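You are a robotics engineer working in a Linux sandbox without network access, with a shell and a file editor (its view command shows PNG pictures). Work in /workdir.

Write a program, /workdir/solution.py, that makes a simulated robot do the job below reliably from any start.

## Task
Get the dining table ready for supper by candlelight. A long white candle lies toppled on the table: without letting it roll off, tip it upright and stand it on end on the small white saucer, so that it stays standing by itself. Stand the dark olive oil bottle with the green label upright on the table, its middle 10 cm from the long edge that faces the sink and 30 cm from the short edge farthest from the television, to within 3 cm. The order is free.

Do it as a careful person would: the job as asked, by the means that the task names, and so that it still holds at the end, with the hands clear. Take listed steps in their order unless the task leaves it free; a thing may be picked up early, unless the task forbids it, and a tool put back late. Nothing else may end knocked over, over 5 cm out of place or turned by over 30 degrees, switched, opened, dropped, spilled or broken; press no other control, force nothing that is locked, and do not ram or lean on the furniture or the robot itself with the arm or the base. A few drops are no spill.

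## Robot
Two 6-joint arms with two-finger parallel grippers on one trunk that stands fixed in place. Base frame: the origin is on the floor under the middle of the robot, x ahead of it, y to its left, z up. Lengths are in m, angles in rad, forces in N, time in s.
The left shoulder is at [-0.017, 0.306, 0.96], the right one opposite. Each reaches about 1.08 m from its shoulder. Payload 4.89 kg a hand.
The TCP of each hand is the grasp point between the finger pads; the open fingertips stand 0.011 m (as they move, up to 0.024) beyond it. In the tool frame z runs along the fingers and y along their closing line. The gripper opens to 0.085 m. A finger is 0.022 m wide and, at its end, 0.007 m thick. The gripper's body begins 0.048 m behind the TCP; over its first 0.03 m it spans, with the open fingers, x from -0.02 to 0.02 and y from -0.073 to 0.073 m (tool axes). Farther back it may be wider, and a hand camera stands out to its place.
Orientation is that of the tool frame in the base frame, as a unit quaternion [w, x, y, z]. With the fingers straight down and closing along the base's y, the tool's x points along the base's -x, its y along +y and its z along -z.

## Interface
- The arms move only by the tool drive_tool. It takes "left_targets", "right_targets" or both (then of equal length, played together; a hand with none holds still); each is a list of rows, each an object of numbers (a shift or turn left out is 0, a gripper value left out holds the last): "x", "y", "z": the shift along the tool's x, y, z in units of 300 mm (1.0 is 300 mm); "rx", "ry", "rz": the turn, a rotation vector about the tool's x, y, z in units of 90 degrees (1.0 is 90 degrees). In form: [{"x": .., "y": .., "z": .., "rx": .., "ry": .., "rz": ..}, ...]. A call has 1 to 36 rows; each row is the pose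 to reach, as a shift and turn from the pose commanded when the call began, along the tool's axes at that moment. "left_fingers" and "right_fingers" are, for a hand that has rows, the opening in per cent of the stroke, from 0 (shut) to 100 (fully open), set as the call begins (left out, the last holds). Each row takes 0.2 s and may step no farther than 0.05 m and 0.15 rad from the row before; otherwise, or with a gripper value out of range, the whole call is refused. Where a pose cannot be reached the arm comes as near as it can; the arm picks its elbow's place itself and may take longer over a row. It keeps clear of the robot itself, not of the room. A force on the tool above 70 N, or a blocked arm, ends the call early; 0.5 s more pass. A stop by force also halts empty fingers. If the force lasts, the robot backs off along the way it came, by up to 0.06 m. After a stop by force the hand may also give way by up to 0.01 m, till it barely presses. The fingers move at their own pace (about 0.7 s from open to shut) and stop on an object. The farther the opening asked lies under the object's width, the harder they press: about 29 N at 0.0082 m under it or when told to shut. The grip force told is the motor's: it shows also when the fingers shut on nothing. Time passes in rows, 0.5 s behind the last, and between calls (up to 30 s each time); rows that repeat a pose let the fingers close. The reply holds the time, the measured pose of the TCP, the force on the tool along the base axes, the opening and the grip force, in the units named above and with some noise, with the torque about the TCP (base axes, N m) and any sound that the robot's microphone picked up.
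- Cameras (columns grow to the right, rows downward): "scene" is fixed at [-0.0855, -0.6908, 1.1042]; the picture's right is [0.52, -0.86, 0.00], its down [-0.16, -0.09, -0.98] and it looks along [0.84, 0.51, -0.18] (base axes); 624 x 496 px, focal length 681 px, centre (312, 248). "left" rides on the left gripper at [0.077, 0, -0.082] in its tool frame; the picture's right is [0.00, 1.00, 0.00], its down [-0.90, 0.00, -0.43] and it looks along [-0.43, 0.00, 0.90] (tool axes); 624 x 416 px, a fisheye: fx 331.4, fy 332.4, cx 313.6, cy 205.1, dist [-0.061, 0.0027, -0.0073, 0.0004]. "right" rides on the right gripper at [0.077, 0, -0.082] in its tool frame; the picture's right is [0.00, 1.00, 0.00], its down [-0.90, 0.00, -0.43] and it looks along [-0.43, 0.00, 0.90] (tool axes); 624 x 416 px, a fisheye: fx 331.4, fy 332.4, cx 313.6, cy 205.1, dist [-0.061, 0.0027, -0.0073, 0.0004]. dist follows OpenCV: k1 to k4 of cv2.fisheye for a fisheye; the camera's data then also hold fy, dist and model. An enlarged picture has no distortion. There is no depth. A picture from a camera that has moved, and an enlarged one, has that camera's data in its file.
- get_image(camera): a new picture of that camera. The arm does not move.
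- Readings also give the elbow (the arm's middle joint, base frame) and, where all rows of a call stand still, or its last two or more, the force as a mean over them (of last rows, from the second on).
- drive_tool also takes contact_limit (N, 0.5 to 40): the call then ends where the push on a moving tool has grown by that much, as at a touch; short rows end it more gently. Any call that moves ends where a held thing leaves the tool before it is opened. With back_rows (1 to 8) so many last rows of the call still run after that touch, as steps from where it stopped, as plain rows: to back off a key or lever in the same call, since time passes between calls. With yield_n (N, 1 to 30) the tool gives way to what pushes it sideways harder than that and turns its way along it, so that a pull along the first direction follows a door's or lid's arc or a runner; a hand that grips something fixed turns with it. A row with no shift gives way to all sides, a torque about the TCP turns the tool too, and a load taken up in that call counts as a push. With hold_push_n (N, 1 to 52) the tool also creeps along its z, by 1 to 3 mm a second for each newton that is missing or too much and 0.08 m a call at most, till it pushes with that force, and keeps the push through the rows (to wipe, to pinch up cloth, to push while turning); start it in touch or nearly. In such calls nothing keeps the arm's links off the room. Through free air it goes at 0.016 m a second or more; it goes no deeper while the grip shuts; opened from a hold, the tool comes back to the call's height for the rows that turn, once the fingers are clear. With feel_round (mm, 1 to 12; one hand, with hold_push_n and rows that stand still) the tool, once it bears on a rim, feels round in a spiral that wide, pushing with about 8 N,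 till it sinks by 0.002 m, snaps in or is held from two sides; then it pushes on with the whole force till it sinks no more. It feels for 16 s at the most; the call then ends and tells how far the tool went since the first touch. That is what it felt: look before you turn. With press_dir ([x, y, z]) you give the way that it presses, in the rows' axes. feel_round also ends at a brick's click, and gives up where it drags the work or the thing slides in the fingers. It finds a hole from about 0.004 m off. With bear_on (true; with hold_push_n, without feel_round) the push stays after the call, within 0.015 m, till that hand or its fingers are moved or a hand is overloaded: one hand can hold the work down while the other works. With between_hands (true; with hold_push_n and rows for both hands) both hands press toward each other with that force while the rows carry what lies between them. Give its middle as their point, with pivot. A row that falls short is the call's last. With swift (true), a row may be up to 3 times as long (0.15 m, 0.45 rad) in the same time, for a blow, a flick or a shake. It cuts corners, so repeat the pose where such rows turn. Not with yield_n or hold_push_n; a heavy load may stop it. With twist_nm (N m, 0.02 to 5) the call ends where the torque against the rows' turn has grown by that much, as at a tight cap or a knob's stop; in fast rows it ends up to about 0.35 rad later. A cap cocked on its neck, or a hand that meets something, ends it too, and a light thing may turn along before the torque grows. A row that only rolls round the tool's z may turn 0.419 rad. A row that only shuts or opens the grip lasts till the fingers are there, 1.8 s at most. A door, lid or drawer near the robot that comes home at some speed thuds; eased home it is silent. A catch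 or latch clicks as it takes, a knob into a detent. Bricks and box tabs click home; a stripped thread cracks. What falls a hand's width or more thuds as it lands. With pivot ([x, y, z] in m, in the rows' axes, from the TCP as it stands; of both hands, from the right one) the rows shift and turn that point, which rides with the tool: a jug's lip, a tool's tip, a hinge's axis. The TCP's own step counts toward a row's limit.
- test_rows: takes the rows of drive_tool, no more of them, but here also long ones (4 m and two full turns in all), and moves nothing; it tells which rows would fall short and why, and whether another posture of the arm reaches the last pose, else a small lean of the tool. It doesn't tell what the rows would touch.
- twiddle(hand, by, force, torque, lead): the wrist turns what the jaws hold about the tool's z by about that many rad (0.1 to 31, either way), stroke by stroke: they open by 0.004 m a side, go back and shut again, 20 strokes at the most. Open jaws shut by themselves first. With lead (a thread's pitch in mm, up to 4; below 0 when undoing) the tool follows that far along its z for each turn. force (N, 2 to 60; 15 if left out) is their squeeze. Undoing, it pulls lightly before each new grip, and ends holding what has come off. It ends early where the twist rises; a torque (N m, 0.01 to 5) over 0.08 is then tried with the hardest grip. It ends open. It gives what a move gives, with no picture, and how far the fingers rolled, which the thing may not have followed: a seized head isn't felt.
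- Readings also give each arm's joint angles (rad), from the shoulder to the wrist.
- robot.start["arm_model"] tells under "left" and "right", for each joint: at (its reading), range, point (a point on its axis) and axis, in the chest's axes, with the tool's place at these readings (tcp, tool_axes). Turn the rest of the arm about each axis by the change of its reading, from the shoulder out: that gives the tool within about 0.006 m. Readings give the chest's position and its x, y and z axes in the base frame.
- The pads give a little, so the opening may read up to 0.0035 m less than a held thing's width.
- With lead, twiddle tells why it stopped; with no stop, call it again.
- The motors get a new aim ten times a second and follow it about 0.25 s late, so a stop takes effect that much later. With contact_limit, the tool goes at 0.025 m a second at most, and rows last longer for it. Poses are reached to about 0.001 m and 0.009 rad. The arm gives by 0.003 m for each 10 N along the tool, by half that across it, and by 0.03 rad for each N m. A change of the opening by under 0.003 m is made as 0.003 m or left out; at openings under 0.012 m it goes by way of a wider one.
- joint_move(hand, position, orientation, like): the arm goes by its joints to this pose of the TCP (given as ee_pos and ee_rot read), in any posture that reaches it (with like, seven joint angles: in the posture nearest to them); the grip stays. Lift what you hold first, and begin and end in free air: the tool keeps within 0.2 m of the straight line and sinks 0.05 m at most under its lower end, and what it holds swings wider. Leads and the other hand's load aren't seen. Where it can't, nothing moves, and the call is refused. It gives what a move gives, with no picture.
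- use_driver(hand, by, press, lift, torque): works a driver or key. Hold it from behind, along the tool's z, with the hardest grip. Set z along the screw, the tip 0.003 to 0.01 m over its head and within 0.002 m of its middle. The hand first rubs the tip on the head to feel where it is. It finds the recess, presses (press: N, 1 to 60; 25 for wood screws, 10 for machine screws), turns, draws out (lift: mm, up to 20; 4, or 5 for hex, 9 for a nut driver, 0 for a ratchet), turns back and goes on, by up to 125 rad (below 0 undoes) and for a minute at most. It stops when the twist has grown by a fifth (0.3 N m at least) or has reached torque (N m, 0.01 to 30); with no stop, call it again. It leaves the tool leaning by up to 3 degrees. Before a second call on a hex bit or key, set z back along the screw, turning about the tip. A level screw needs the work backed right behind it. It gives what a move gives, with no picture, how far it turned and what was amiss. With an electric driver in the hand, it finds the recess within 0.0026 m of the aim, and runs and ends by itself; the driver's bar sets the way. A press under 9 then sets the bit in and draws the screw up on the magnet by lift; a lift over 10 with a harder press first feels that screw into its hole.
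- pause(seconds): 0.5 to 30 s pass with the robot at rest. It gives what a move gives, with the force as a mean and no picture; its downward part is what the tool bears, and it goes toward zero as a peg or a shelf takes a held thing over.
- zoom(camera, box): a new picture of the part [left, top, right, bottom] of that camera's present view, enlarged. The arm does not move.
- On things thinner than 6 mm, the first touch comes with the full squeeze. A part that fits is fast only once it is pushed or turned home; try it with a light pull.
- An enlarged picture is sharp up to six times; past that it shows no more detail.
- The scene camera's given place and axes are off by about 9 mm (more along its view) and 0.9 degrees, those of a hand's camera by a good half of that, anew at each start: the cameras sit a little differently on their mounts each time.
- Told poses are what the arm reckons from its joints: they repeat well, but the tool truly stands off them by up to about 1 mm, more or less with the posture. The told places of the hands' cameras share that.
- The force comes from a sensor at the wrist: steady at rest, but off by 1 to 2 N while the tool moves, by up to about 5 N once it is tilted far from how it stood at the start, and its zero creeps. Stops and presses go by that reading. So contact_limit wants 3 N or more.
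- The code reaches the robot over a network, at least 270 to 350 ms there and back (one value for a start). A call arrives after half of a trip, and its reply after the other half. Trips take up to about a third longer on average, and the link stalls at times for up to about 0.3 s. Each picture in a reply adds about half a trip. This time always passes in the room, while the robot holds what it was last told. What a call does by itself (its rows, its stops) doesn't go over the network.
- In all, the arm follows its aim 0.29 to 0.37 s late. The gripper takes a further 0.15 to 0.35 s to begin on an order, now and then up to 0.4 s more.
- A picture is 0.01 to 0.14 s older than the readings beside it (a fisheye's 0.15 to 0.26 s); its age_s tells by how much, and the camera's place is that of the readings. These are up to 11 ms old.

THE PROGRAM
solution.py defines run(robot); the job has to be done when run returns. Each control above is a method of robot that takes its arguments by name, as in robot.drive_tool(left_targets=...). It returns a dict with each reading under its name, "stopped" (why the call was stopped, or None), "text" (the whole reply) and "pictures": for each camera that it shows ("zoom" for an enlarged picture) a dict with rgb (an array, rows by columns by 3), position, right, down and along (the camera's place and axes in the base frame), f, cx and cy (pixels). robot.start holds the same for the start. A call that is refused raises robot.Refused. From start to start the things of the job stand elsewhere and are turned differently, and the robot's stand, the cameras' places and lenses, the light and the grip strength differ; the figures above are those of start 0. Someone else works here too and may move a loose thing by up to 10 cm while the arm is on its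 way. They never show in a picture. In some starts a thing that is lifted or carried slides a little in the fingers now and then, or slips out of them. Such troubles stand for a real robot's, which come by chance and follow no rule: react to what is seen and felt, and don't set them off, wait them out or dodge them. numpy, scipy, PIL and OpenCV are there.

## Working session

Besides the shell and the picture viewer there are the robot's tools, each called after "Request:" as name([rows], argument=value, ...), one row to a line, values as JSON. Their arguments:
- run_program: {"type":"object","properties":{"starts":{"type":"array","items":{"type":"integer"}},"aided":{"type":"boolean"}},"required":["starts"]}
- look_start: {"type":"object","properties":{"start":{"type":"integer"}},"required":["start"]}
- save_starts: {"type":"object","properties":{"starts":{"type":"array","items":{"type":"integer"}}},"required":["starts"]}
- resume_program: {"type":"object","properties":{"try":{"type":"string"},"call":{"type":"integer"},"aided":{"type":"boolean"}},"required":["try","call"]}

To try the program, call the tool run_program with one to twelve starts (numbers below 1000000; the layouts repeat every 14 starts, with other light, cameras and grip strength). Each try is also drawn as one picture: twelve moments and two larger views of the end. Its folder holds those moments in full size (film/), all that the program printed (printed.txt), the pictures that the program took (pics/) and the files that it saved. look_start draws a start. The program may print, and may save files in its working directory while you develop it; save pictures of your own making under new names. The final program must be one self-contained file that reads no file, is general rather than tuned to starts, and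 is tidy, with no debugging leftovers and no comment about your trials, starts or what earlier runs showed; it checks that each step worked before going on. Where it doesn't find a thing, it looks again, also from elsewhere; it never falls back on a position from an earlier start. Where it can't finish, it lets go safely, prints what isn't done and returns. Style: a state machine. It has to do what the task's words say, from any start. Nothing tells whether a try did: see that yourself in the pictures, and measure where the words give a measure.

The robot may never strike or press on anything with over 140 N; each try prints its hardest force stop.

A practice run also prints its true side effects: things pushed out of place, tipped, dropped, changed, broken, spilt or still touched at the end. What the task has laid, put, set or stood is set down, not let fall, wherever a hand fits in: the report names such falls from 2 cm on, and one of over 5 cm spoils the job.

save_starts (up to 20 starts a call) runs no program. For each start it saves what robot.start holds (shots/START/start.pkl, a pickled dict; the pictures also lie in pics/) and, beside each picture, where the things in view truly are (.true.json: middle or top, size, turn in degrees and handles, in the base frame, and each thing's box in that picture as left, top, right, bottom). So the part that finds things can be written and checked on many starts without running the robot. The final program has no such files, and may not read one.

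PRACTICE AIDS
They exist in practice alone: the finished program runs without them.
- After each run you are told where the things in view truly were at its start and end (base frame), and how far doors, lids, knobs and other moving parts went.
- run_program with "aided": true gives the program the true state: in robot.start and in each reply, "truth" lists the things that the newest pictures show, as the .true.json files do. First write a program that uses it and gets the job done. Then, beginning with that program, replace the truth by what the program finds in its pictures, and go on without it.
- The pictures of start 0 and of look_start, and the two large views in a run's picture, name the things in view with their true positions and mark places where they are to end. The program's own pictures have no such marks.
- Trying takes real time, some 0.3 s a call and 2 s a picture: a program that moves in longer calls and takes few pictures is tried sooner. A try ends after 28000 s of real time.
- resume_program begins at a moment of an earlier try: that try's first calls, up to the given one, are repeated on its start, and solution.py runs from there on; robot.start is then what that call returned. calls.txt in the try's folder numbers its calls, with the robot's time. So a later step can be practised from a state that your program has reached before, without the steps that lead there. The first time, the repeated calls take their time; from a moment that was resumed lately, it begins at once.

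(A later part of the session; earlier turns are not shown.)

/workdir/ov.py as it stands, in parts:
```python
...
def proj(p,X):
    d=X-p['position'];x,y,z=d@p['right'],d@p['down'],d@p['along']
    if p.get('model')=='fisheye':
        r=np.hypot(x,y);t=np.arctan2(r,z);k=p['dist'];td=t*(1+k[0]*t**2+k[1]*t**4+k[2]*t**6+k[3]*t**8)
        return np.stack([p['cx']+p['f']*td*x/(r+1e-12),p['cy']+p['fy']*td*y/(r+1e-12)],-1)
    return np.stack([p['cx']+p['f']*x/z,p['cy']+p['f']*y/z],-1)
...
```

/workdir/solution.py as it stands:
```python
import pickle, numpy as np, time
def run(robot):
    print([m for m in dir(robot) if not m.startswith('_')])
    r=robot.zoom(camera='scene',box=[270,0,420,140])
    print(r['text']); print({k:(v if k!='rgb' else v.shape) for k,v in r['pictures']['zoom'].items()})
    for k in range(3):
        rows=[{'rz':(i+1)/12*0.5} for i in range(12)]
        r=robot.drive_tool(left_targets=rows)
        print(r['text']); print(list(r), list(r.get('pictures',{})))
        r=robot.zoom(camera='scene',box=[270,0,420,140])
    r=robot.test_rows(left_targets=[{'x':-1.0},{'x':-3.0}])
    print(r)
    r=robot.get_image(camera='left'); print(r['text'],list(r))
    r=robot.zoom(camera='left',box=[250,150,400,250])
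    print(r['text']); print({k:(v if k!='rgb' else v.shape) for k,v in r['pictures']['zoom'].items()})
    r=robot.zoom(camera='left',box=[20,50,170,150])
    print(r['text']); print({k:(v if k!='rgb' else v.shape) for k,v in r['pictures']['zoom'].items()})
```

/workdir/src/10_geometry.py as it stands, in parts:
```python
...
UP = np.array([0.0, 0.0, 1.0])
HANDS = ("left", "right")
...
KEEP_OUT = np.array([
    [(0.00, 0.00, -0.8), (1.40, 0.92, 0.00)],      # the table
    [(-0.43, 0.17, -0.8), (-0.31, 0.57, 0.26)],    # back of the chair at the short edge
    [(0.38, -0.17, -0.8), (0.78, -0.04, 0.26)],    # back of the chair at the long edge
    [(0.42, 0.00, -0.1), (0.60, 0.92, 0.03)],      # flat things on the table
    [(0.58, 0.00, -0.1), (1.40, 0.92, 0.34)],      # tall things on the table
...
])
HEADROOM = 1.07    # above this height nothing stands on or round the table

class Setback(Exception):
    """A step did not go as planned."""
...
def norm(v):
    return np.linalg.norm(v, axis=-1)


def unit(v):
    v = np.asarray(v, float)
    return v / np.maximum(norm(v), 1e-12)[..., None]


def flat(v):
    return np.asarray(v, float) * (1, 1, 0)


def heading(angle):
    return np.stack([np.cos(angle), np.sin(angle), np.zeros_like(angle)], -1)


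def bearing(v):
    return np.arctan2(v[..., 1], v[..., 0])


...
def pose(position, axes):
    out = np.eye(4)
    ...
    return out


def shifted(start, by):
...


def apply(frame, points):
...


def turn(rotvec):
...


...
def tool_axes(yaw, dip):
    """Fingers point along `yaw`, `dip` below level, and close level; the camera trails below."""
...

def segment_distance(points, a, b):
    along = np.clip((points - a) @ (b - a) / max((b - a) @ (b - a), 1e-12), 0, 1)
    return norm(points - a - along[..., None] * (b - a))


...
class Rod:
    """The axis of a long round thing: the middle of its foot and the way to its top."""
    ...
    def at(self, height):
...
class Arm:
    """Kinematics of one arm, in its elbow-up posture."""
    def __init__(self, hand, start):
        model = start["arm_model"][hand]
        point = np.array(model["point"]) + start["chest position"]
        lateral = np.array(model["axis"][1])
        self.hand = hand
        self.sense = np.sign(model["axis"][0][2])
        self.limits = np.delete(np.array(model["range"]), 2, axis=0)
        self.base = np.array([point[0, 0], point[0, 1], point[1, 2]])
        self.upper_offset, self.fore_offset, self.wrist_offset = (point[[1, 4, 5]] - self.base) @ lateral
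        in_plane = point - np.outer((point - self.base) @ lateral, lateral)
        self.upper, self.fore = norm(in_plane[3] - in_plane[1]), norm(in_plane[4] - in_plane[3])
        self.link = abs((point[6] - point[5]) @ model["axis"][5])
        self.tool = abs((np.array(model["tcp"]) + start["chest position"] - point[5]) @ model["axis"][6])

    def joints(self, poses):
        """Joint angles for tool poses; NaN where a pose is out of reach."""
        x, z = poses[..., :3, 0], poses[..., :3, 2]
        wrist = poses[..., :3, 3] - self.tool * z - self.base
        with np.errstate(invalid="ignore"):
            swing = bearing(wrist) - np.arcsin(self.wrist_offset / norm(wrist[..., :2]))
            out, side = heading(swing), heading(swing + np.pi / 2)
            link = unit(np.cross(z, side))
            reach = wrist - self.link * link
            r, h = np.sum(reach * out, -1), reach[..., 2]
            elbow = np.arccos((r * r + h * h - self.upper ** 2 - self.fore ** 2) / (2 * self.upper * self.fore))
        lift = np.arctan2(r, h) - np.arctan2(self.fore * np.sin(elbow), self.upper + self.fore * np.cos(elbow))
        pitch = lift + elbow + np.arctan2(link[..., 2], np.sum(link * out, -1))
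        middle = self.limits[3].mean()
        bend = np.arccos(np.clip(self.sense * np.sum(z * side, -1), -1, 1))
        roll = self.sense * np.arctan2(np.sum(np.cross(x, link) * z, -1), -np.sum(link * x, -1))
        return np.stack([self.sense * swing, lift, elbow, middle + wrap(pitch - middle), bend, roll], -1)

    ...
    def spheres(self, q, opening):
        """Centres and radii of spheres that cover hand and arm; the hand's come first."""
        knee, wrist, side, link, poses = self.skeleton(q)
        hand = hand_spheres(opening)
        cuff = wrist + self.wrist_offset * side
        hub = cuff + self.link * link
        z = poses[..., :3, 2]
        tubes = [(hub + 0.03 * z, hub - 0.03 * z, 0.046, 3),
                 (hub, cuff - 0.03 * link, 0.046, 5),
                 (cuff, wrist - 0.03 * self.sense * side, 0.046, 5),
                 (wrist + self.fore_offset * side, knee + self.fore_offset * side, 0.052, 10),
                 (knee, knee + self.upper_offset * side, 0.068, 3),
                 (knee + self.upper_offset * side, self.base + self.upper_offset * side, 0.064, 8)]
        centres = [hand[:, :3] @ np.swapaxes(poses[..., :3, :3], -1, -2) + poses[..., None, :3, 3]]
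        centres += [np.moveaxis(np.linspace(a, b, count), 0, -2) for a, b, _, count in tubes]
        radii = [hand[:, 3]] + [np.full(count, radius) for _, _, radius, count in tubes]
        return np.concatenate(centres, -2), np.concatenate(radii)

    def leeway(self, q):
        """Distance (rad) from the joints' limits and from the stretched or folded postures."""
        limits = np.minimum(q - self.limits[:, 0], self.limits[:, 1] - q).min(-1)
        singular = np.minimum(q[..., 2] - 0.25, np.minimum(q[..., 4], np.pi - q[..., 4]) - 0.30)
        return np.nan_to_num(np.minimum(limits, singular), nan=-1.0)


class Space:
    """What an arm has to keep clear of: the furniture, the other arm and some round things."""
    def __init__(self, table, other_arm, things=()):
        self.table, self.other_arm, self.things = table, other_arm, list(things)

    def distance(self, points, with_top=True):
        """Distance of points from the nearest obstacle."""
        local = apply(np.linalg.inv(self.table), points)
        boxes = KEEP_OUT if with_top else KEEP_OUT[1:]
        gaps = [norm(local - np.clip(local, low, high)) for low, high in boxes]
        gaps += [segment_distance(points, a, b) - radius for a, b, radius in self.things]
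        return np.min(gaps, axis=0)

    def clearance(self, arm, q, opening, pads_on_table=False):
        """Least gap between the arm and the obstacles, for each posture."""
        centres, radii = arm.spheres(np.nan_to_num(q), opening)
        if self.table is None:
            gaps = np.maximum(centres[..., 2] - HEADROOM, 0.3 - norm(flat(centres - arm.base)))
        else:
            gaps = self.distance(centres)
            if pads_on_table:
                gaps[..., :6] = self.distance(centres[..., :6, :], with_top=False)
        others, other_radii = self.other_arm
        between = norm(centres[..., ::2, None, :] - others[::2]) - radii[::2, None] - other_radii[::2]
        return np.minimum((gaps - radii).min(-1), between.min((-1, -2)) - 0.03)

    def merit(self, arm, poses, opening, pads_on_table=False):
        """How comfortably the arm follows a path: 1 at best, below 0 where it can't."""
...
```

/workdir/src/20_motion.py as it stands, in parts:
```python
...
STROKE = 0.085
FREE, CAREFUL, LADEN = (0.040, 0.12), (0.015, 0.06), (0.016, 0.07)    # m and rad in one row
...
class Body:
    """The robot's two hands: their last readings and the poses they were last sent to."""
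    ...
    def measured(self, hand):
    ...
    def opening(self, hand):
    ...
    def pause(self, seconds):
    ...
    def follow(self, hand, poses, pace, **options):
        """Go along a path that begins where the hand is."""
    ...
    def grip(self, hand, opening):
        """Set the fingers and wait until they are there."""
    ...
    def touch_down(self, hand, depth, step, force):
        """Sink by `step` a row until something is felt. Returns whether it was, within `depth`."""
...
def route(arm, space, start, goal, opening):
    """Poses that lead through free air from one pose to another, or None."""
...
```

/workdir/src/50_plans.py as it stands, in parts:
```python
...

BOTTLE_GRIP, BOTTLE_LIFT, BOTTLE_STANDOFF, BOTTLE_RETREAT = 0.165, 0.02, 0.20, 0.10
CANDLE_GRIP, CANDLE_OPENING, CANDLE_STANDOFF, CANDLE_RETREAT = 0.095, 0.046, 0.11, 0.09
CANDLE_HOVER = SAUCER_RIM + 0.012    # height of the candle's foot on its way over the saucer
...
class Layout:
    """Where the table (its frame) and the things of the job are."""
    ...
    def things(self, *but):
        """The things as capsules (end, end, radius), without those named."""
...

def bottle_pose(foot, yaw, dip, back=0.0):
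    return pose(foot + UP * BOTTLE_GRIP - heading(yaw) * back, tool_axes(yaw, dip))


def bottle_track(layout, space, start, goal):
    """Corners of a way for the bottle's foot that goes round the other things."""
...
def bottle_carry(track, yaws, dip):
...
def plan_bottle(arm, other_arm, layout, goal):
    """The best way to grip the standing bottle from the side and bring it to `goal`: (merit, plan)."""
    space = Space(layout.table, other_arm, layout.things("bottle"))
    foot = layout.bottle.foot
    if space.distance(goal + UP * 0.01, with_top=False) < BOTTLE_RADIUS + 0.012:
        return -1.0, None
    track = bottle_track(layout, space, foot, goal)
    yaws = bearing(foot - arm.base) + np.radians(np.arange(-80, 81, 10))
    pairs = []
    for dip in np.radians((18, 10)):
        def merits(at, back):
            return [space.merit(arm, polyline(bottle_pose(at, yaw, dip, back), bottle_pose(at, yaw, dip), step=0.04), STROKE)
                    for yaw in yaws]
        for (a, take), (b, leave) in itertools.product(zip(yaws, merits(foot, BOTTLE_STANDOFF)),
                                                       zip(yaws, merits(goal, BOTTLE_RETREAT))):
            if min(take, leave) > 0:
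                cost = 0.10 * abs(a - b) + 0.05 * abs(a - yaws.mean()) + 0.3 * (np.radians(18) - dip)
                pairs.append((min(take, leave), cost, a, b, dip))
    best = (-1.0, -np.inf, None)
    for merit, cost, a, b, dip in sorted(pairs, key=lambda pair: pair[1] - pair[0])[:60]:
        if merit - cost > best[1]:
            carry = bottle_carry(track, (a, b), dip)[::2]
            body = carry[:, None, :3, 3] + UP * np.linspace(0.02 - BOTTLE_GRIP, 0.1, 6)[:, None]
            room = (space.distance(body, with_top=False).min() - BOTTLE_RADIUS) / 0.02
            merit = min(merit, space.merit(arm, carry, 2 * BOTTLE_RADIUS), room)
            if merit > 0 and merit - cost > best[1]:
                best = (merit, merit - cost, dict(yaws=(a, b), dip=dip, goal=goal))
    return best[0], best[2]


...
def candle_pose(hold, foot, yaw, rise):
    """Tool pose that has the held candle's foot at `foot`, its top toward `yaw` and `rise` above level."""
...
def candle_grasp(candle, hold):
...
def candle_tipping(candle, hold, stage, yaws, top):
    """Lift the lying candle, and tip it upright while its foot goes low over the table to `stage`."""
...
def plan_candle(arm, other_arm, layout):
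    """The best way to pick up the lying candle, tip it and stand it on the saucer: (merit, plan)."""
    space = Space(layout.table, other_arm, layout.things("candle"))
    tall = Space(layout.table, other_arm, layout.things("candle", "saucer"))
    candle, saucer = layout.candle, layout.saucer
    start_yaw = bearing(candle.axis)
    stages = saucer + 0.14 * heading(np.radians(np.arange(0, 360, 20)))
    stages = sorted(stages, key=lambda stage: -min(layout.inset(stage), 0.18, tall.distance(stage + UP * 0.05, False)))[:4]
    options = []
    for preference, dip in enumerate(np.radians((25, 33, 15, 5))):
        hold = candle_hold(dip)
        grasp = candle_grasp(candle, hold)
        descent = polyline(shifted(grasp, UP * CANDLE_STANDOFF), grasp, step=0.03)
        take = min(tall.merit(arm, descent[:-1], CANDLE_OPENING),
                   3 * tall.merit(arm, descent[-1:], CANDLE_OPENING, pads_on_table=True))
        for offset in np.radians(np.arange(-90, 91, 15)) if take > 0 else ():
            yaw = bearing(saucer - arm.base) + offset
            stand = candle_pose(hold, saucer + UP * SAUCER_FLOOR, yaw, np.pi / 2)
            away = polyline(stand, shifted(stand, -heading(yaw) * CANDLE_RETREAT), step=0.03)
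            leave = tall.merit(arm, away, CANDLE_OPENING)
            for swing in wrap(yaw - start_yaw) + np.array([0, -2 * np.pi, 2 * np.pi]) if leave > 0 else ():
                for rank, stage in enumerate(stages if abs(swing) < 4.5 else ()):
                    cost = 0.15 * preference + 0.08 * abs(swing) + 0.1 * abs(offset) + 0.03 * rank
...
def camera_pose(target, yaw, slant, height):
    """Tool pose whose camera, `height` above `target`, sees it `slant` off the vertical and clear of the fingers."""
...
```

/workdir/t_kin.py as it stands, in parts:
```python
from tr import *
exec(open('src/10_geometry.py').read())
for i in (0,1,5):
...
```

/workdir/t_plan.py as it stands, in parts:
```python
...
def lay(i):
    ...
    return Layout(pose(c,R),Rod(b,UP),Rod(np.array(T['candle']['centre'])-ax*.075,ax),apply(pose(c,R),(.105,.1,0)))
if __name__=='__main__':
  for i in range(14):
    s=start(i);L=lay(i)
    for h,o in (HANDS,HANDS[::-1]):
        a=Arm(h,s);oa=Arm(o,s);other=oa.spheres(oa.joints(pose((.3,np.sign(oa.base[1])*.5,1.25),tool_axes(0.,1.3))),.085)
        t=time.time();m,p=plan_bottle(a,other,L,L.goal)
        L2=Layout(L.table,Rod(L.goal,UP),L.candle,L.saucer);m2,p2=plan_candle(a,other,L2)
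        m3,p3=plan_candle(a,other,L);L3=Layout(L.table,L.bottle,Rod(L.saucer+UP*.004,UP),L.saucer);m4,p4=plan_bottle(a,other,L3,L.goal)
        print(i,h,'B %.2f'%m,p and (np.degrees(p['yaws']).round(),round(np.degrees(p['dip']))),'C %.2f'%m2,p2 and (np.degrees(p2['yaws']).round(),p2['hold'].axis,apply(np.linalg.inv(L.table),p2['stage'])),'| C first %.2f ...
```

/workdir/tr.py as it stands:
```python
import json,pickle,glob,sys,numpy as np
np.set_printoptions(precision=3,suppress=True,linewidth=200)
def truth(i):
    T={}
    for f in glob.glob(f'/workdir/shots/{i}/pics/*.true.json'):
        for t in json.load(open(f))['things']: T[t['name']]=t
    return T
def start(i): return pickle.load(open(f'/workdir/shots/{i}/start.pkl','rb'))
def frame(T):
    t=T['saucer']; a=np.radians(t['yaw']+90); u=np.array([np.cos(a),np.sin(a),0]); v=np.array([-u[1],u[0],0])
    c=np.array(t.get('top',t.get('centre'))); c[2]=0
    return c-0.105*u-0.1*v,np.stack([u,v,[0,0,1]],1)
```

View /workdir/pics/t.png

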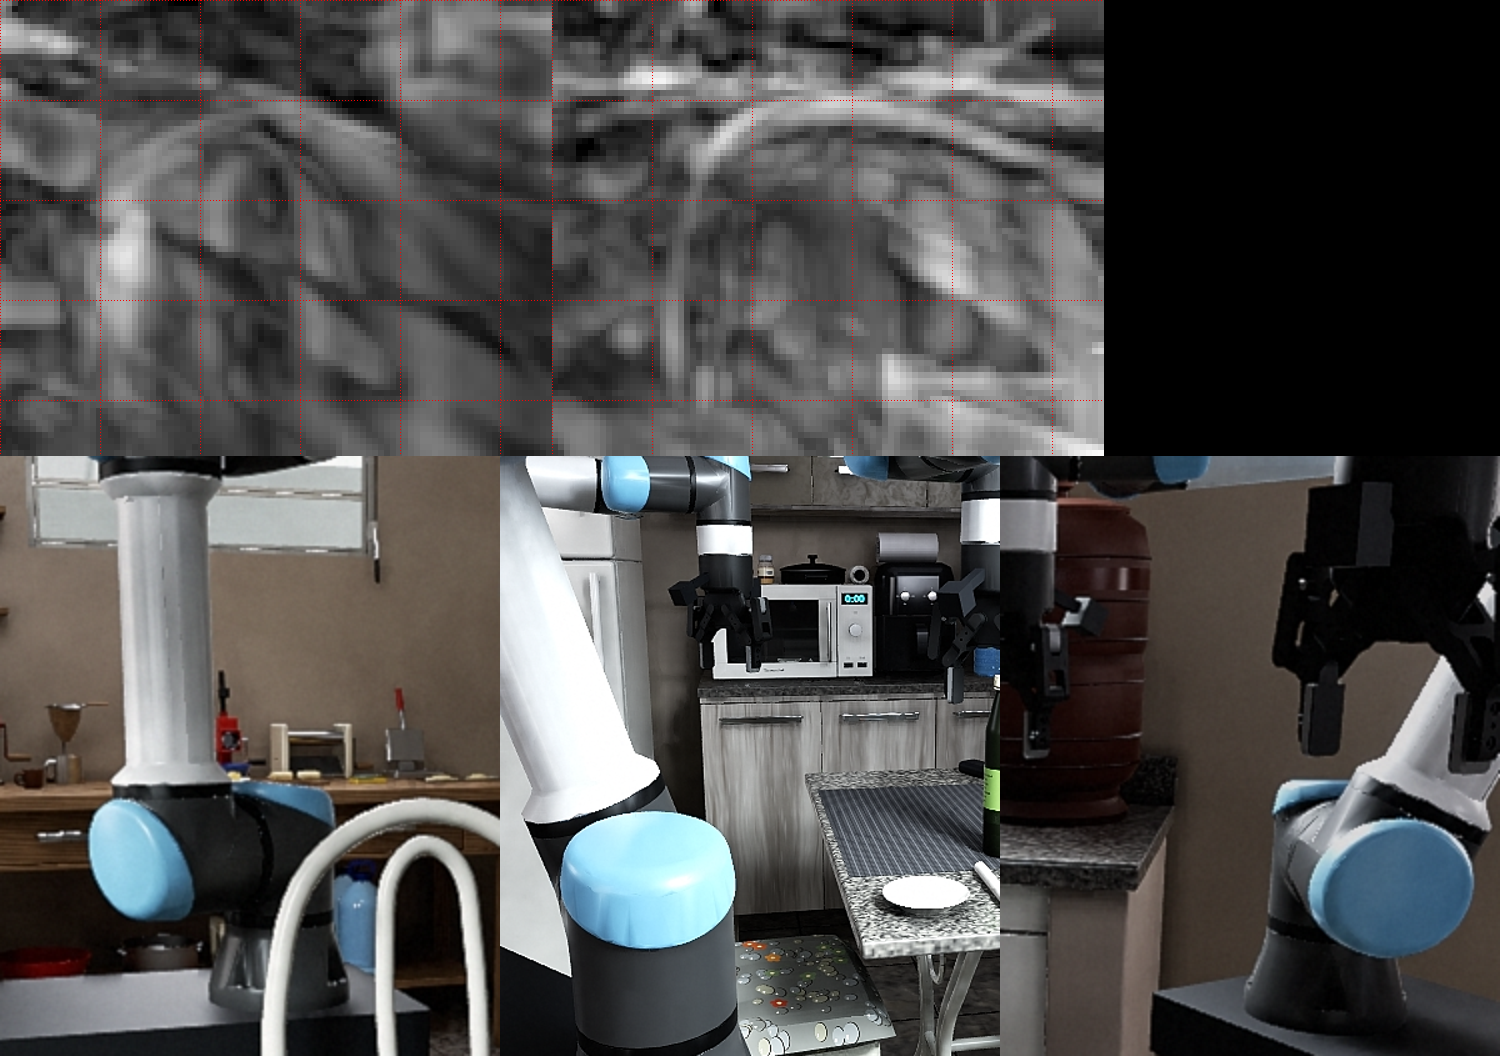

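```bash
cd /workdir; cat > arch.py <<'E'
from ov import *
from scipy.optimize import least_squares
def arch(p,n=200):
    u,v,yaw,w,zt,b,lean=p
    t=np.linspace(0,np.pi,n);s=np.r_[np.full(60,w),w*np.cos(t),np.full(60,-w)];z=np.r_[np.linspace(.55,zt-b,60),zt-b+b*np.sin(t),np.linspace(zt-b,.55,60)]
    e=np.array([np.cos(yaw),np.sin(yaw),0]);nn=np.array([-e[1],e[0],0])
    return np.array([u,v,0])+s[:,None]*e+z[:,None]*[0,0,1]+((z-zt)*lean)[:,None]*nn
near=[(1,'scene',[(192,420),(170,330),(158,250),(157,200),(165,155),(185,123),(215,112),(245,121),(270,155),(284,215),(297,330)]),
(4,'scene',[(128,444),(111,334),(106,264),(121,204),(163,180),(201,199),(226,264),(244,404)]),
(5,'scene',[(289,364),(287,264),(302,209),(359,177),(414,204),(436,274),(442,354)]),
(0,'left',[(345,25),(385,17),(450,40),(510,85),(550,140),(563,190),(548,208),(500,195)]),
(6,'scene',[(72,480),(55,380),(47,280),(60,218),(92,202),(128,230),(155,320),(175,430)]),
(11,'scene',[(160,440),(135,320),(122,210),(135,140),(175,116),(220,135),(252,210),(268,330)])]
sink=[(3,'scene',[(248,295),(252,235),(265,195),(288,180),(312,195),(323,240),(319,330)]),(7,'scene',[(38,310),(42,240),(70,190),(118,176),(160,195),(183,250),(186,330)]),(12,'scene',[(268,290),(272,225),(290,187),(312,177),(333,195),(342,250),(340,310)]),(2,'scene',[(10,148),(40,143),(90,165),(125,215),(138,300)]),(9,'scene',[(557,470),(562,380),(585,310),(620,272)])]
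out=[]
for obs,p0 in ((near,[-.39,.38,np.pi/2,.17,1.0,.18,-.1]),(sink,[.57,-.14,0,.17,1.0,.18,-.1])):
    D=[(start(i)['pictures'][c],frame(truth(i)),np.array(px)) for i,c,px in obs]
    def res(p):
        A=arch(p,600);r=[]
        for pic,(c,R),px in D:
            X=A@R.T+c;uv=proj(pic,X);d=np.linalg.norm(uv[None]-px[:,None],axis=2);k=d.argmin(1);k=np.clip(k,1,len(A)-2);t=uv[k+1]-uv[k-1];t/=np.linalg.norm(t,axis=1)[:,None]+1e-9
            e=px-uv[k];r.append((e[:,0]*t[:,1]-e[:,1]*t[:,0])/pic['f']*np.linalg.norm(X[k]-pic['position'],axis=1))
        return np.concatenate(r)
    s=least_squares(res,p0,diff_step=1e-3,loss='soft_l1',f_scale=.005);print(s.x,res(s.x).std())
    for i,cn in ([(0,'left'),(4,'left'),(8,'scene'),(12,'scene')] if obs is near else [(0,'right'),(1,'right'),(13,'scene'),(3,'scene')]):
        pic=start(i)['pictures'][cn];c,R=frame(truth(i));im=pic['rgb'].copy()
        for x,y in proj(pic,arch(s.x,40)@R.T+c): cv2.circle(im,(int(x),int(y)),2,(255,0,0),-1)
        out.append(cv2.resize(im,(416,300)))
cv2.imwrite('pics/t.png',np.vstack([np.hstack(out[:4]),np.hstack(out[4:])])[...,::-1])
E
python3 arch.py
```

```text
[-0.399  0.354  1.592  0.161  1.003  0.208  0.148] 0.008225965337255265
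[ 0.573 -0.138  0.008  0.161  1.009  0.195 -0.072] 0.011223670499146916
```

View /workdir/pics/t.png

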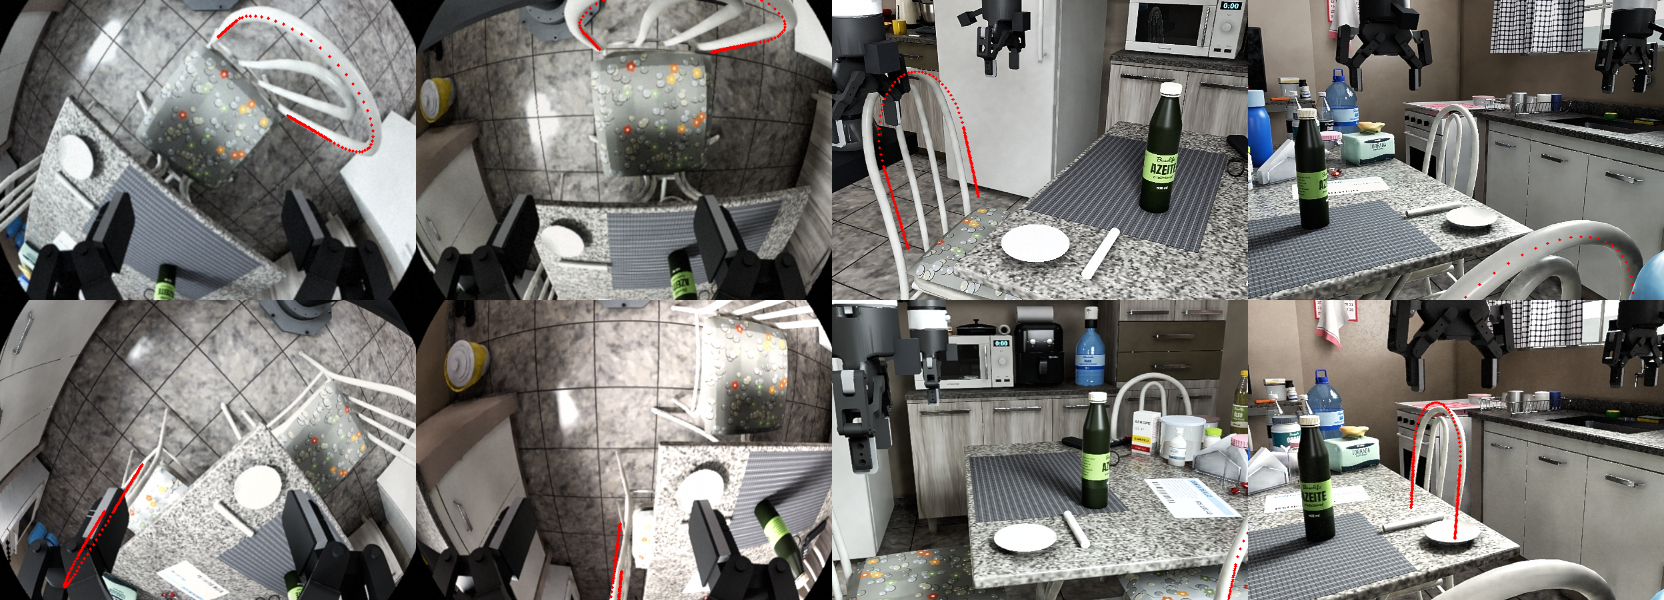

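```bash
cd /workdir/src; python3 - <<'E'
s=open('10_geometry.py').read()
s=s.replace('''    [(-0.43, 0.17, -0.8), (-0.31, 0.57, 0.26)],    # back of the chair at the short edge
    [(0.38, -0.17, -0.8), (0.78, -0.04, 0.26)],    # back of the chair at the long edge
''','')
s=s.replace('''HEADROOM =''','''# The arched backs of the two nearest chairs: the top of the arch, and the way that the chair faces.
CHAIRS = (((-0.400, 0.355, 0.245), (1, 0, 0)), ((0.573, -0.138, 0.245), (0, 1, 0)))
HEADROOM =''')
s=s.replace('''def segment_distance(points, a, b):
    along = np.clip((points - a) @ (b - a) / max((b - a) @ (b - a), 1e-12), 0, 1)
    return norm(points - a - along[..., None] * (b - a))
''','''def capsule_distance(points, capsules):
    """Distance of points from the nearest of the capsules, each given as (end, end, radius)."""
    a, b, radius = (np.array(part) for part in zip(*capsules))
    span, offset = b - a, points[..., None, :] - a
    along = np.clip(np.sum(offset * span, -1) / np.maximum(np.sum(span * span, -1), 1e-12), 0, 1)
    return (norm(offset - along[..., None] * span) - radius).min(-1)
''')
s=s.replace('''        tubes = [(hub + 0.03 * z, hub - 0.03 * z, 0.046, 3),
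                 (hub, cuff - 0.03 * link, 0.046, 5),
                 (cuff, wrist - 0.03 * self.sense * side, 0.046, 5),
                 (wrist + self.fore_offset * side, knee + self.fore_offset * side, 0.052, 10),
                 (knee, knee + self.upper_offset * side, 0.068, 3),
                 (knee + self.upper_offset * side, self.base + self.upper_offset * side, 0.064, 8)]
''','''        tubes = [(hub + 0.03 * z, hub - 0.02 * z, 0.043, 3),
                 (hub, cuff - 0.02 * link, 0.043, 5),
                 (cuff, wrist - 0.015 * self.sense * side, 0.043, 6),
                 (wrist + self.fore_offset * side, knee + self.fore_offset * side, 0.044, 12),
                 (knee, knee + self.upper_offset * side, 0.062, 4),
                 (knee + self.upper_offset * side, self.base + self.upper_offset * side, 0.053, 16)]
''')
s=s.replace('''        self.table, self.other_arm, self.things = table, other_arm, list(things)
''','''        self.table, self.other_arm, self.capsules = table, other_arm, list(things)
        for top, facing in CHAIRS if table is not None else ():
            angles = np.linspace(0, np.pi, 9)
            across = np.concatenate([[0.165], 0.165 * np.cos(angles), [-0.165]])
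            drop = np.concatenate([[0.5], 0.2 - 0.2 * np.sin(angles), [0.5]])
            arch = apply(table, top + np.outer(across, np.cross(UP, facing)) + np.outer(drop, 0.12 * np.array(facing) - UP))
            self.capsules += [(a, b, 0.014) for a, b in zip(arch, arch[1:])]
''')
s=s.replace('''        gaps += [segment_distance(points, a, b) - radius for a, b, radius in self.things]
        return np.min(gaps, axis=0)''','''        return np.min(gaps + [capsule_distance(points, self.capsules)], axis=0)''')
s=s.replace('''        self.hand = hand
''','''        self.hand, self.flip = hand, 1
''')
s=s.replace("link = unit(np.cross(z, side))","link = self.flip * unit(np.cross(z, side))")
s=s.replace("bend = np.arccos(","bend = self.flip * np.arccos(")
s=s.replace("np.minimum(q[..., 4], np.pi - q[..., 4]) - 0.30","np.minimum(abs(q[..., 4]), np.pi - abs(q[..., 4])) - 0.30")
open('10_geometry.py','w').write(s)
s=open('50_plans.py').read()
s=s.replace("BOTTLE_RETREAT = 0.165,","BOTTLE_RETREAT = 0.175,")
s=s.replace('''def bottle_pose(foot, yaw, dip, back=0.0):
    return pose(foot + UP * BOTTLE_GRIP - heading(yaw) * back, tool_axes(yaw, dip))''','''def bottle_pose(foot, yaw, dip, back=0.0):
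    """The grip on the bottle's body; `back` draws the hand off and a little up."""
    axes = tool_axes(yaw, dip)
    return pose(foot + UP * (BOTTLE_GRIP + 0.4 * back) - heading(yaw) * back - 0.003 * axes[:, 2], axes @ ROLL)''')
s=s.replace("BOTTLE_GRIP, BOTTLE_LIFT","ROLL = np.eye(3)\nBOTTLE_GRIP, BOTTLE_LIFT",1)
s=s.replace("np.radians((18, 10))","np.radians((28, 18))").replace("np.radians(18) - dip","np.radians(28) - dip")
open('50_plans.py','w').write(s)
E
cd ..; python3 - <<'E'
s=open('t_plan.py').read()
i=s.index("if __name__")
s=s[:i]+'''if __name__=='__main__':
  for i in range(14):
    s=start(i);L=lay(i)
    for h,o in (HANDS,HANDS[::-1]):
        a=Arm(h,s);oa=Arm(o,s);other=oa.spheres(oa.joints(pose((.3,np.sign(oa.base[1])*.5,1.25),tool_axes(0.,1.3))),.085)
        if norm(flat(L.goal-a.base))>1.0: continue
        t=time.time();m,p=plan_bottle(a,other,L,L.goal)
        L2=Layout(L.table,Rod(L.goal,UP),L.candle,L.saucer);m2,p2=plan_candle(a,other,L2)
        m3,p3=plan_candle(a,other,L);L3=Layout(L.table,L.bottle,Rod(L.saucer+UP*.004,UP),L.saucer);m4,p4=plan_bottle(a,other,L3,L.goal)
        a.flip=-1;ROLL=np.diag([-1,-1,1.]);m5,p5=plan_bottle(a,other,L,L.goal);m6,p6=plan_bottle(a,other,L3,L.goal);ROLL=np.eye(3)
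        fb=lambda p:p and (np.degrees(p['yaws']).round(),round(np.degrees(p['dip'])))
        fc=lambda p2:p2 and (np.degrees(p2['yaws']).round(),round(np.degrees(np.arcsin(-p2['hold'].axis[2]))))
        print(i,h,'B %.2f'%m,fb(p),'C %.2f'%m2,fc(p2),'| C first %.2f'%m3,fc(p3),'B %.2f'%m4,fb(p4),'| flip %.2f %.2f'%(m5,m6),'%.1fs'%(time.time()-t))
'''
open('t_plan.py','w').write(s)
E
python3 t_plan.py | sed 's/array//g'
```

```text
0 right B 1.00 (([15., 15.]), 28) C 0.25 (([45., 20.]), 15) | C first 0.58 (([ 45., -25.]), 25) B 0.84 (([55., 25.]), 28) | flip 0.16 0.16 0.8s
1 left B 0.96 (([39., 39.]), 28) C 0.45 (([90., 69.]), 25) | C first -1.00 None B 0.71 (([ 19., -31.]), 28) | flip 0.98 0.75 0.8s
2 right B 1.00 (([18., 18.]), 28) C -1.00 None | C first 0.57 (([45., -3.]), 25) B 0.78 (([58., 28.]), 28) | flip 1.00 1.00 0.6s
3 left B 1.00 (([24., 24.]), 28) C 0.57 (([ 90., -17.]), 25) | C first 0.46 (([90., 13.]), 15) B 1.00 (([ 24., -36.]), 28) | flip 1.00 0.99 0.6s
4 left B 0.79 (([57., 47.]), 28) C 0.45 (([90., 69.]), 25) | C first 0.16 (([90., 69.]), 25) B 0.65 (([57., 57.]), 28) | flip 0.86 0.70 0.7s
5 left B 1.00 (([3., 3.]), 28) C 0.57 (([ 90., -12.]), 25) | C first -1.00 None B 1.00 (([ -7., -37.]), 28) | flip 1.00 1.00 0.6s
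6 right B 1.00 (([16., 16.]), 28) C 0.02 (([ 45., -15.]), 5) | C first 0.58 (([45., 90.]), 25) B 0.84 (([56., 36.]), 28) | flip 1.00 1.00 0.6s
7 right B 1.00 (([14., 14.]), 28) C -1.00 None | C first 0.58 (([45., 87.]), 25) B 0.77 (([54., 34.]), 28) | flip 1.00 1.00 0.7s
8 left B 1.00 (([25., 25.]), 28) C 0.57 (([ 90., -17.]), 25) | C first 0.49 (([90., -2.]), 15) B 1.00 (([ 25., -35.]), 28) | flip 1.00 0.98 0.8s
9 right B 1.00 (([10., 10.]), 28) C -1.00 None | C first 0.21 (([45., 27.]), 15) B 0.93 (([40., 30.]), 28) | flip 1.00 1.00 0.6s
10 left B 0.99 (([37., 37.]), 28) C 0.45 (([90., 69.]), 25) | C first -1.00 None B 0.66 (([  7., -23.]), 28) | flip 1.00 0.79 0.8s
11 left B 1.00 (([38., 38.]), 28) C 0.57 (([ 90., -17.]), 25) | C first 0.24 (([90., 73.]), 25) B 1.00 (([ 38., -32.]), 28) | flip 1.00 1.00 0.8s
12 left B 0.61 (([66., 66.]), 28) C 0.45 (([90., 69.]), 25) | C first 0.43 (([90., 69.]), 25) B 0.61 (([66., 66.]), 28) | flip 0.62 0.62 0.8s
13 left B 1.00 (([-1., -1.]), 28) C 0.57 (([ 90., -15.]), 25) | C first 0.01 (([90., 45.]), 15) B 1.00 (([-21., -31.]), 28) | flip 1.00 1.00 1.0s
```

```bash
cd /workdir/src; python3 - <<'E'
s=open('10_geometry.py').read()
s=s.replace("self.hand, self.flip = hand, 1","self.hand = hand").replace("self.flip * ","").replace("np.minimum(abs(q[..., 4]), np.pi - abs(q[..., 4]))","np.minimum(q[..., 4], np.pi - q[..., 4])")
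s=s.replace('''        boxes = KEEP_OUT if with_top else KEEP_OUT[1:]
        gaps = [norm(local - np.clip(local, low, high)) for low, high in boxes]
        return np.min(gaps + [capsule_distance(points, self.capsules)], axis=0)
''','''        gaps = [norm(local - np.clip(local, low, high)) for low, high in KEEP_OUT]
        return np.min(gaps + [capsule_distance(points, self.capsules)], axis=0)
''').replace("def distance(self, points, with_top=True):",'def distance(self, points):').replace('"""Distance of points from the nearest obstacle."""','"""Distance of points from the nearest obstacle other than the table."""')
s=s.replace('''    [(0.00, 0.00, -0.8), (1.40, 0.92, 0.00)],      # the table
''','')
s=s.replace('''            gaps = np.maximum(centres[..., 2] - HEADROOM, 0.3 - norm(flat(centres - arm.base)))
        else:
            gaps = self.distance(centres)
            if pads_on_table:
                gaps[..., :6] = self.distance(centres[..., :6, :], with_top=False)
''','''            gaps = np.maximum(centres[..., 2] - HEADROOM, 0.3 - norm(flat(centres - arm.base))) - radii
        else:
            # The table's top is known so well that a gap to it counts double.
            above = norm(np.maximum(apply(np.linalg.inv(self.table), centres) * (-1, -1, 1), 0)) - radii
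            above[..., :6 if pads_on_table else 0] = np.inf
            gaps = np.minimum(self.distance(centres) - radii, 2 * above)
''').replace("np.minimum((gaps - radii).min(-1),","np.minimum(gaps.min(-1),")
open('10_geometry.py','w').write(s)
s=open('50_plans.py').read()
s=s.replace("ROLL = np.eye(3)\n","").replace("axes @ ROLL","axes").replace(", with_top=False","").replace("stage + UP * 0.05, False","stage + UP * 0.05")
s=s.replace('''        take = min(tall.merit(arm, descent[:-1], CANDLE_OPENING),
                   3 * tall.merit(arm, descent[-1:], CANDLE_OPENING, pads_on_table=True))''','''        take = tall.merit(arm, descent, CANDLE_OPENING, pads_on_table=True)''')
s=s.replace('''    space = Space(layout.table, other_arm, layout.things("candle"))
    tall =''','''    tall =''')
open('50_plans.py','w').write(s)
E
cat > dev_aided.py <<'E'


import pickle
class Job:
    def __init__(self, robot):
        self.robot, self.body, self.layout, self.log = robot, Body(robot), Layout(), []
        self.T = {}
        self.note(robot.start)
    def note(self, r):
        for t in r.get('truth', []):
            self.T[t['name'] + ('_top' if 'top' in t else '')] = t
    def look(self, cam, tag, box=None):
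        r = self.robot.get_image(camera=cam) if box is None else self.robot.zoom(camera=cam, box=box)
        self.note(r)
        p = r['pictures'][cam if box is None else 'zoom']
        self.log.append(dict(tag=tag, cam=cam, pic=p, truth=dict(self.T), readings={k: v for k, v in self.body.readings.items() if k not in ('pictures', 'truth', 'text')}))
    def zoom_at(self, cam, tag, X, half):
        p = [l for l in self.log if l['cam'] == cam and ('dist' in l['pic'] or l['pic']['rgb'].shape[0] == 496)][-1]['pic'] if cam != 'scene' else self.robot.start['pictures']['scene']
        d = X - p['position']; x, y, z = d @ p['right'], d @ p['down'], d @ p['along']
        if cam != 'scene':
            r = np.hypot(x, y); t = np.arctan2(r, z); td = t * (1 - .061 * t * t); c = (p['cx'] + p['f'] * td * x / r, p['cy'] + p['f'] * td * y / r)
        else:
            c = (p['cx'] + p['f'] * x / z, p['cy'] + p['f'] * y / z)
        h = half * p['f'] / norm(d); H = p['rgb'].shape[0]
        self.look(cam, tag, [int(max(c[0] - h, 0)), int(max(c[1] - h, 0)), int(min(c[0] + h, 624)), int(min(c[1] + h, H))])
    def truth(self):
        L = self.layout; T = self.T
        b = np.array(T['olive oil bottle']['centre']); L.bottle = Rod(b - UP * .144, UP)
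        c = T['candle']; a = np.radians(c['yaw']) + np.pi
        L.candle = Rod(np.array(c['centre']) - heading(a) * .075, heading(a)) if c['centre'][2] < .8 else Rod(np.array(c['centre']) - UP * .075, UP)
        L.saucer = flat(T['saucer_top']['top']) + UP * .76
    def say(self, tag, name):
        self.note(self.body.readings); t = self.T[name]; h = self.hand; r = self.body.readings
        print(f"{r['time']:.1f} {tag}", name[:6], t['centre'], 'tilt', t.get('tilt'), 'in tool', (1000 * apply(np.linalg.inv(self.body.measured(h)), t['centre'])).round(), 'w', r[h + '_width'], 'gf', r[h + '_gripper_force'], 'F', r[h + '_contact_force'], 'M', r[h + '_moment'], 'err', (1000 * (self.body.measured(h) - self.body.aim[h])[:3, 3]).round(1), r['stopped'], r.get('sound', ''))
    def space(self, hand, *but):
        other = HANDS[hand == 'left']
        return Space(self.layout.table, self.body.spheres(other), self.layout.things(*but))
    def go(self, hand, goal):
        path = route(self.body.arms[hand], self.space(hand), self.body.aim[hand], goal, self.body.opening(hand))
        if path is None: raise Setback('no route')
        self.body.follow(hand, path, FREE)
    def view(self, hand, target, yaw, slant, height):
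        arm = self.body.arms[hand]; space = self.space(hand)
        for pull in np.arange(0, .3, .03):
            p = shifted(camera_pose(target, yaw, slant, height), unit(flat(arm.base - target)) * pull)
            if space.merit(arm, p[None], STROKE) > .3:
                self.go(hand, p); return True
        print('no view', yaw, slant); return False
    def run(self):
        B = self.body; L = self.layout
        for h in HANDS:
            B.follow(h, [shifted(B.aim[h], UP * max(0, 1.16 - B.aim[h][2, 3]))], FREE)
        for h in HANDS:
            self.go(h, pose((.45, .25 * np.sign(B.arms[h].base[1]), 1.22), tool_axes(0., np.radians(75))))
        for c in ('left', 'right', 'scene'): self.look(c, 'overview')
        self.truth()
        self.hand = h = min(HANDS, key=lambda h: max(norm(flat(X - B.arms[h].base)) for X in (L.saucer, L.bottle.foot)))
        self.watcher = w = HANDS[h == 'left']; arm = B.arms[h]
        radial = bearing(L.saucer - arm.base); centre = flat(.65 * L.saucer + .35 * L.bottle.foot) + UP * .76
        self.view(w, centre, radial + np.sign(arm.base[1]) * np.pi / 2, np.radians(52), .45)
        self.look(w, 'watch')
        radial = bearing(centre - arm.base)
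        for a, slant, height in ((0, 30, .47), (-80, 17, .44), (0, 5, .43), (80, 17, .44)):
            if self.view(h, centre, radial + np.radians(a), np.radians(slant), height): self.look(h, 'survey')
        self.zoom_at(h, 'wick', L.candle.at(.075), .11)
        a = np.radians(self.T['saucer_top']['yaw'] + 90); R = turn(UP * a)
        L.table = pose(L.saucer - R @ (.105, .1, 0), R)
        other = B.spheres(w)
        first_b = min(plan_bottle(arm, other, L, L.goal)[0], plan_candle(arm, other, Layout(L.table, Rod(L.goal, UP), L.candle, L.saucer))[0])
        first_c = min(plan_candle(arm, other, L)[0], plan_bottle(arm, other, Layout(L.table, L.bottle, Rod(L.saucer, UP), L.saucer), L.goal)[0])
        print('orders', first_b, first_c)
        for step in ((self.bottle, self.candle) if first_b > first_c else (self.candle, self.bottle)):
            step()
            for a, slant, height in ((0, 35, .47), (50, 25, .46)):
                if self.view(h, flat(L.saucer + L.goal) / 2 + UP * .76, radial + np.radians(a), np.radians(slant), height): self.look(h, 'review')
            self.look(w, 'review'); self.look('scene', 'review'); self.truth()
    def bottle(self):
        B = self.body; L = self.layout; h = self.hand; arm = B.arms[h]; N = 'olive oil bottle'
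        for _ in range(3):
            m, p = plan_bottle(arm, B.spheres(self.watcher), L, L.goal); print('bottle plan', m, p); foot = L.bottle.foot
            yaws, dip = p['yaws'], p['dip']
            self.go(h, bottle_pose(foot, yaws[0], dip, BOTTLE_STANDOFF))
            for back in (.13, .07, 0, None):
                self.look(h, 'bottle approach'); self.truth(); self.say('approach', N)
                if norm(L.bottle.foot - foot) > .006 or back is None: break
                B.follow(h, [bottle_pose(foot, yaws[0], dip, back)], CAREFUL)
            else: pass
            if norm(L.bottle.foot - foot) <= .006: break
            print('MOVED', L.bottle.foot - foot)
            B.follow(h, [bottle_pose(foot, yaws[0], dip, BOTTLE_STANDOFF)], CAREFUL)
        B.grip(h, 0); self.look(h, 'bottle held'); self.say('gripped', N)
        track = bottle_track(L, self.space(h, 'bottle'), foot, L.goal); carry = bottle_carry(track, yaws, dip)
        B.follow(h, carry[:1], CAREFUL); B.pause(.5); self.look(h, 'bottle held'); self.say('lifted', N)
        for part in np.array_split(carry, 2):
            B.follow(h, part, LADEN); self.look(h, 'bottle held'); self.say('carried', N)
        self.look(self.watcher, 'bottle held')
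        print('touch', B.touch_down(h, .035, .001, 4), B.readings['stopped']); self.say('touched', N); B.pause(.5); self.say('rest', N)
        B.grip(h, STROKE); self.look(h, 'bottle set'); self.say('released', N)
        B.follow(h, [bottle_pose(L.goal, yaws[1], dip, BOTTLE_RETREAT)], CAREFUL); self.look(h, 'bottle set'); self.say('back', N); self.truth()
    def candle(self):
        B = self.body; L = self.layout; h = self.hand; arm = B.arms[h]; N = 'candle'
        B.grip(h, CANDLE_OPENING)
        for _ in range(3):
            m, p = plan_candle(arm, B.spheres(self.watcher), L); print('candle plan', m, p); candle = L.candle
            hold = p['hold']; grasp = candle_grasp(candle, hold)
            self.go(h, shifted(grasp, UP * CANDLE_STANDOFF))
            for up in (.05, .012, None):
                self.look(h, 'candle approach'); self.truth(); self.say('approach', N)
                if norm(L.candle.foot - candle.foot) > .006 or up is None: break
                B.follow(h, [shifted(grasp, UP * up)], CAREFUL)
            if norm(L.candle.foot - candle.foot) <= .006: break
            print('MOVED', L.candle.foot - candle.foot)
            B.follow(h, [shifted(grasp, UP * CANDLE_STANDOFF)], CAREFUL)
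        print('touch', B.touch_down(h, .025, .0007, 4), 'over grasp', B.measured(h)[2, 3] - grasp[2, 3]); self.say('touched', N)
        B.follow(h, [shifted(B.aim[h], UP * .0035)], CAREFUL); self.say('raised', N)
        print('over grasp', B.measured(h)[2, 3] - grasp[2, 3])
        B.grip(h, 0); self.look(h, 'candle held'); self.look(h, 'candle held zoom', [190, 0, 436, 330]); self.say('gripped', N)
        tipping = candle_tipping(candle, hold, p['stage'], p['yaws'], L.top)
        B.follow(h, tipping[1:2], CAREFUL); self.look(h, 'candle held'); self.say('lifted', N)
        B.follow(h, tipping[2:], LADEN); self.look(h, 'candle held'); self.say('tipped', N)
        self.look(h, 'candle held zoom', [190, 0, 436, 330]); self.zoom_at(self.watcher, 'candle held zoom', flat(p['stage'] + L.saucer) / 2 + UP * .84, .17); self.truth()
        B.follow(h, [candle_pose(hold, L.saucer + UP * CANDLE_HOVER, p['yaws'][1], np.pi / 2)], LADEN)
        self.look(h, 'candle held'); self.say('hover', N)
        self.look(h, 'candle held zoom', [190, 0, 436, 330]); self.zoom_at(self.watcher, 'candle held zoom', L.saucer + UP * .1, .12); self.zoom_at('scene', 'candle held zoom', L.saucer + UP * .1, .12)
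        B.follow(h, [shifted(B.aim[h], -UP * .018)], CAREFUL)
        print('touch', B.touch_down(h, .025, .0005, 3), B.readings['stopped']); self.say('touched', N); B.pause(.5); self.say('rest', N)
        B.grip(h, .026); self.look(h, 'candle set'); self.say('released', N)
        B.grip(h, CANDLE_OPENING)
        B.follow(h, [shifted(B.aim[h], -heading(p['yaws'][1]) * CANDLE_RETREAT)], CAREFUL); self.look(h, 'candle set'); self.say('back', N); self.truth()
        B.grip(h, STROKE)


def run(robot):
    job = Job(robot)
    try:
        job.run()
    except Setback as e:
        print('SETBACK', e, job.body.readings['text'])
        for c in ('left', 'right', 'scene'): job.look(c, 'setback')
        print(job.T)
    finally:
        pickle.dump(job.log, open('log.pkl', 'wb'))
E
cd ..; cat src/10_geometry.py src/20_motion.py src/50_plans.py src/dev_aided.py > solution.py
```

```text
(no output)
```

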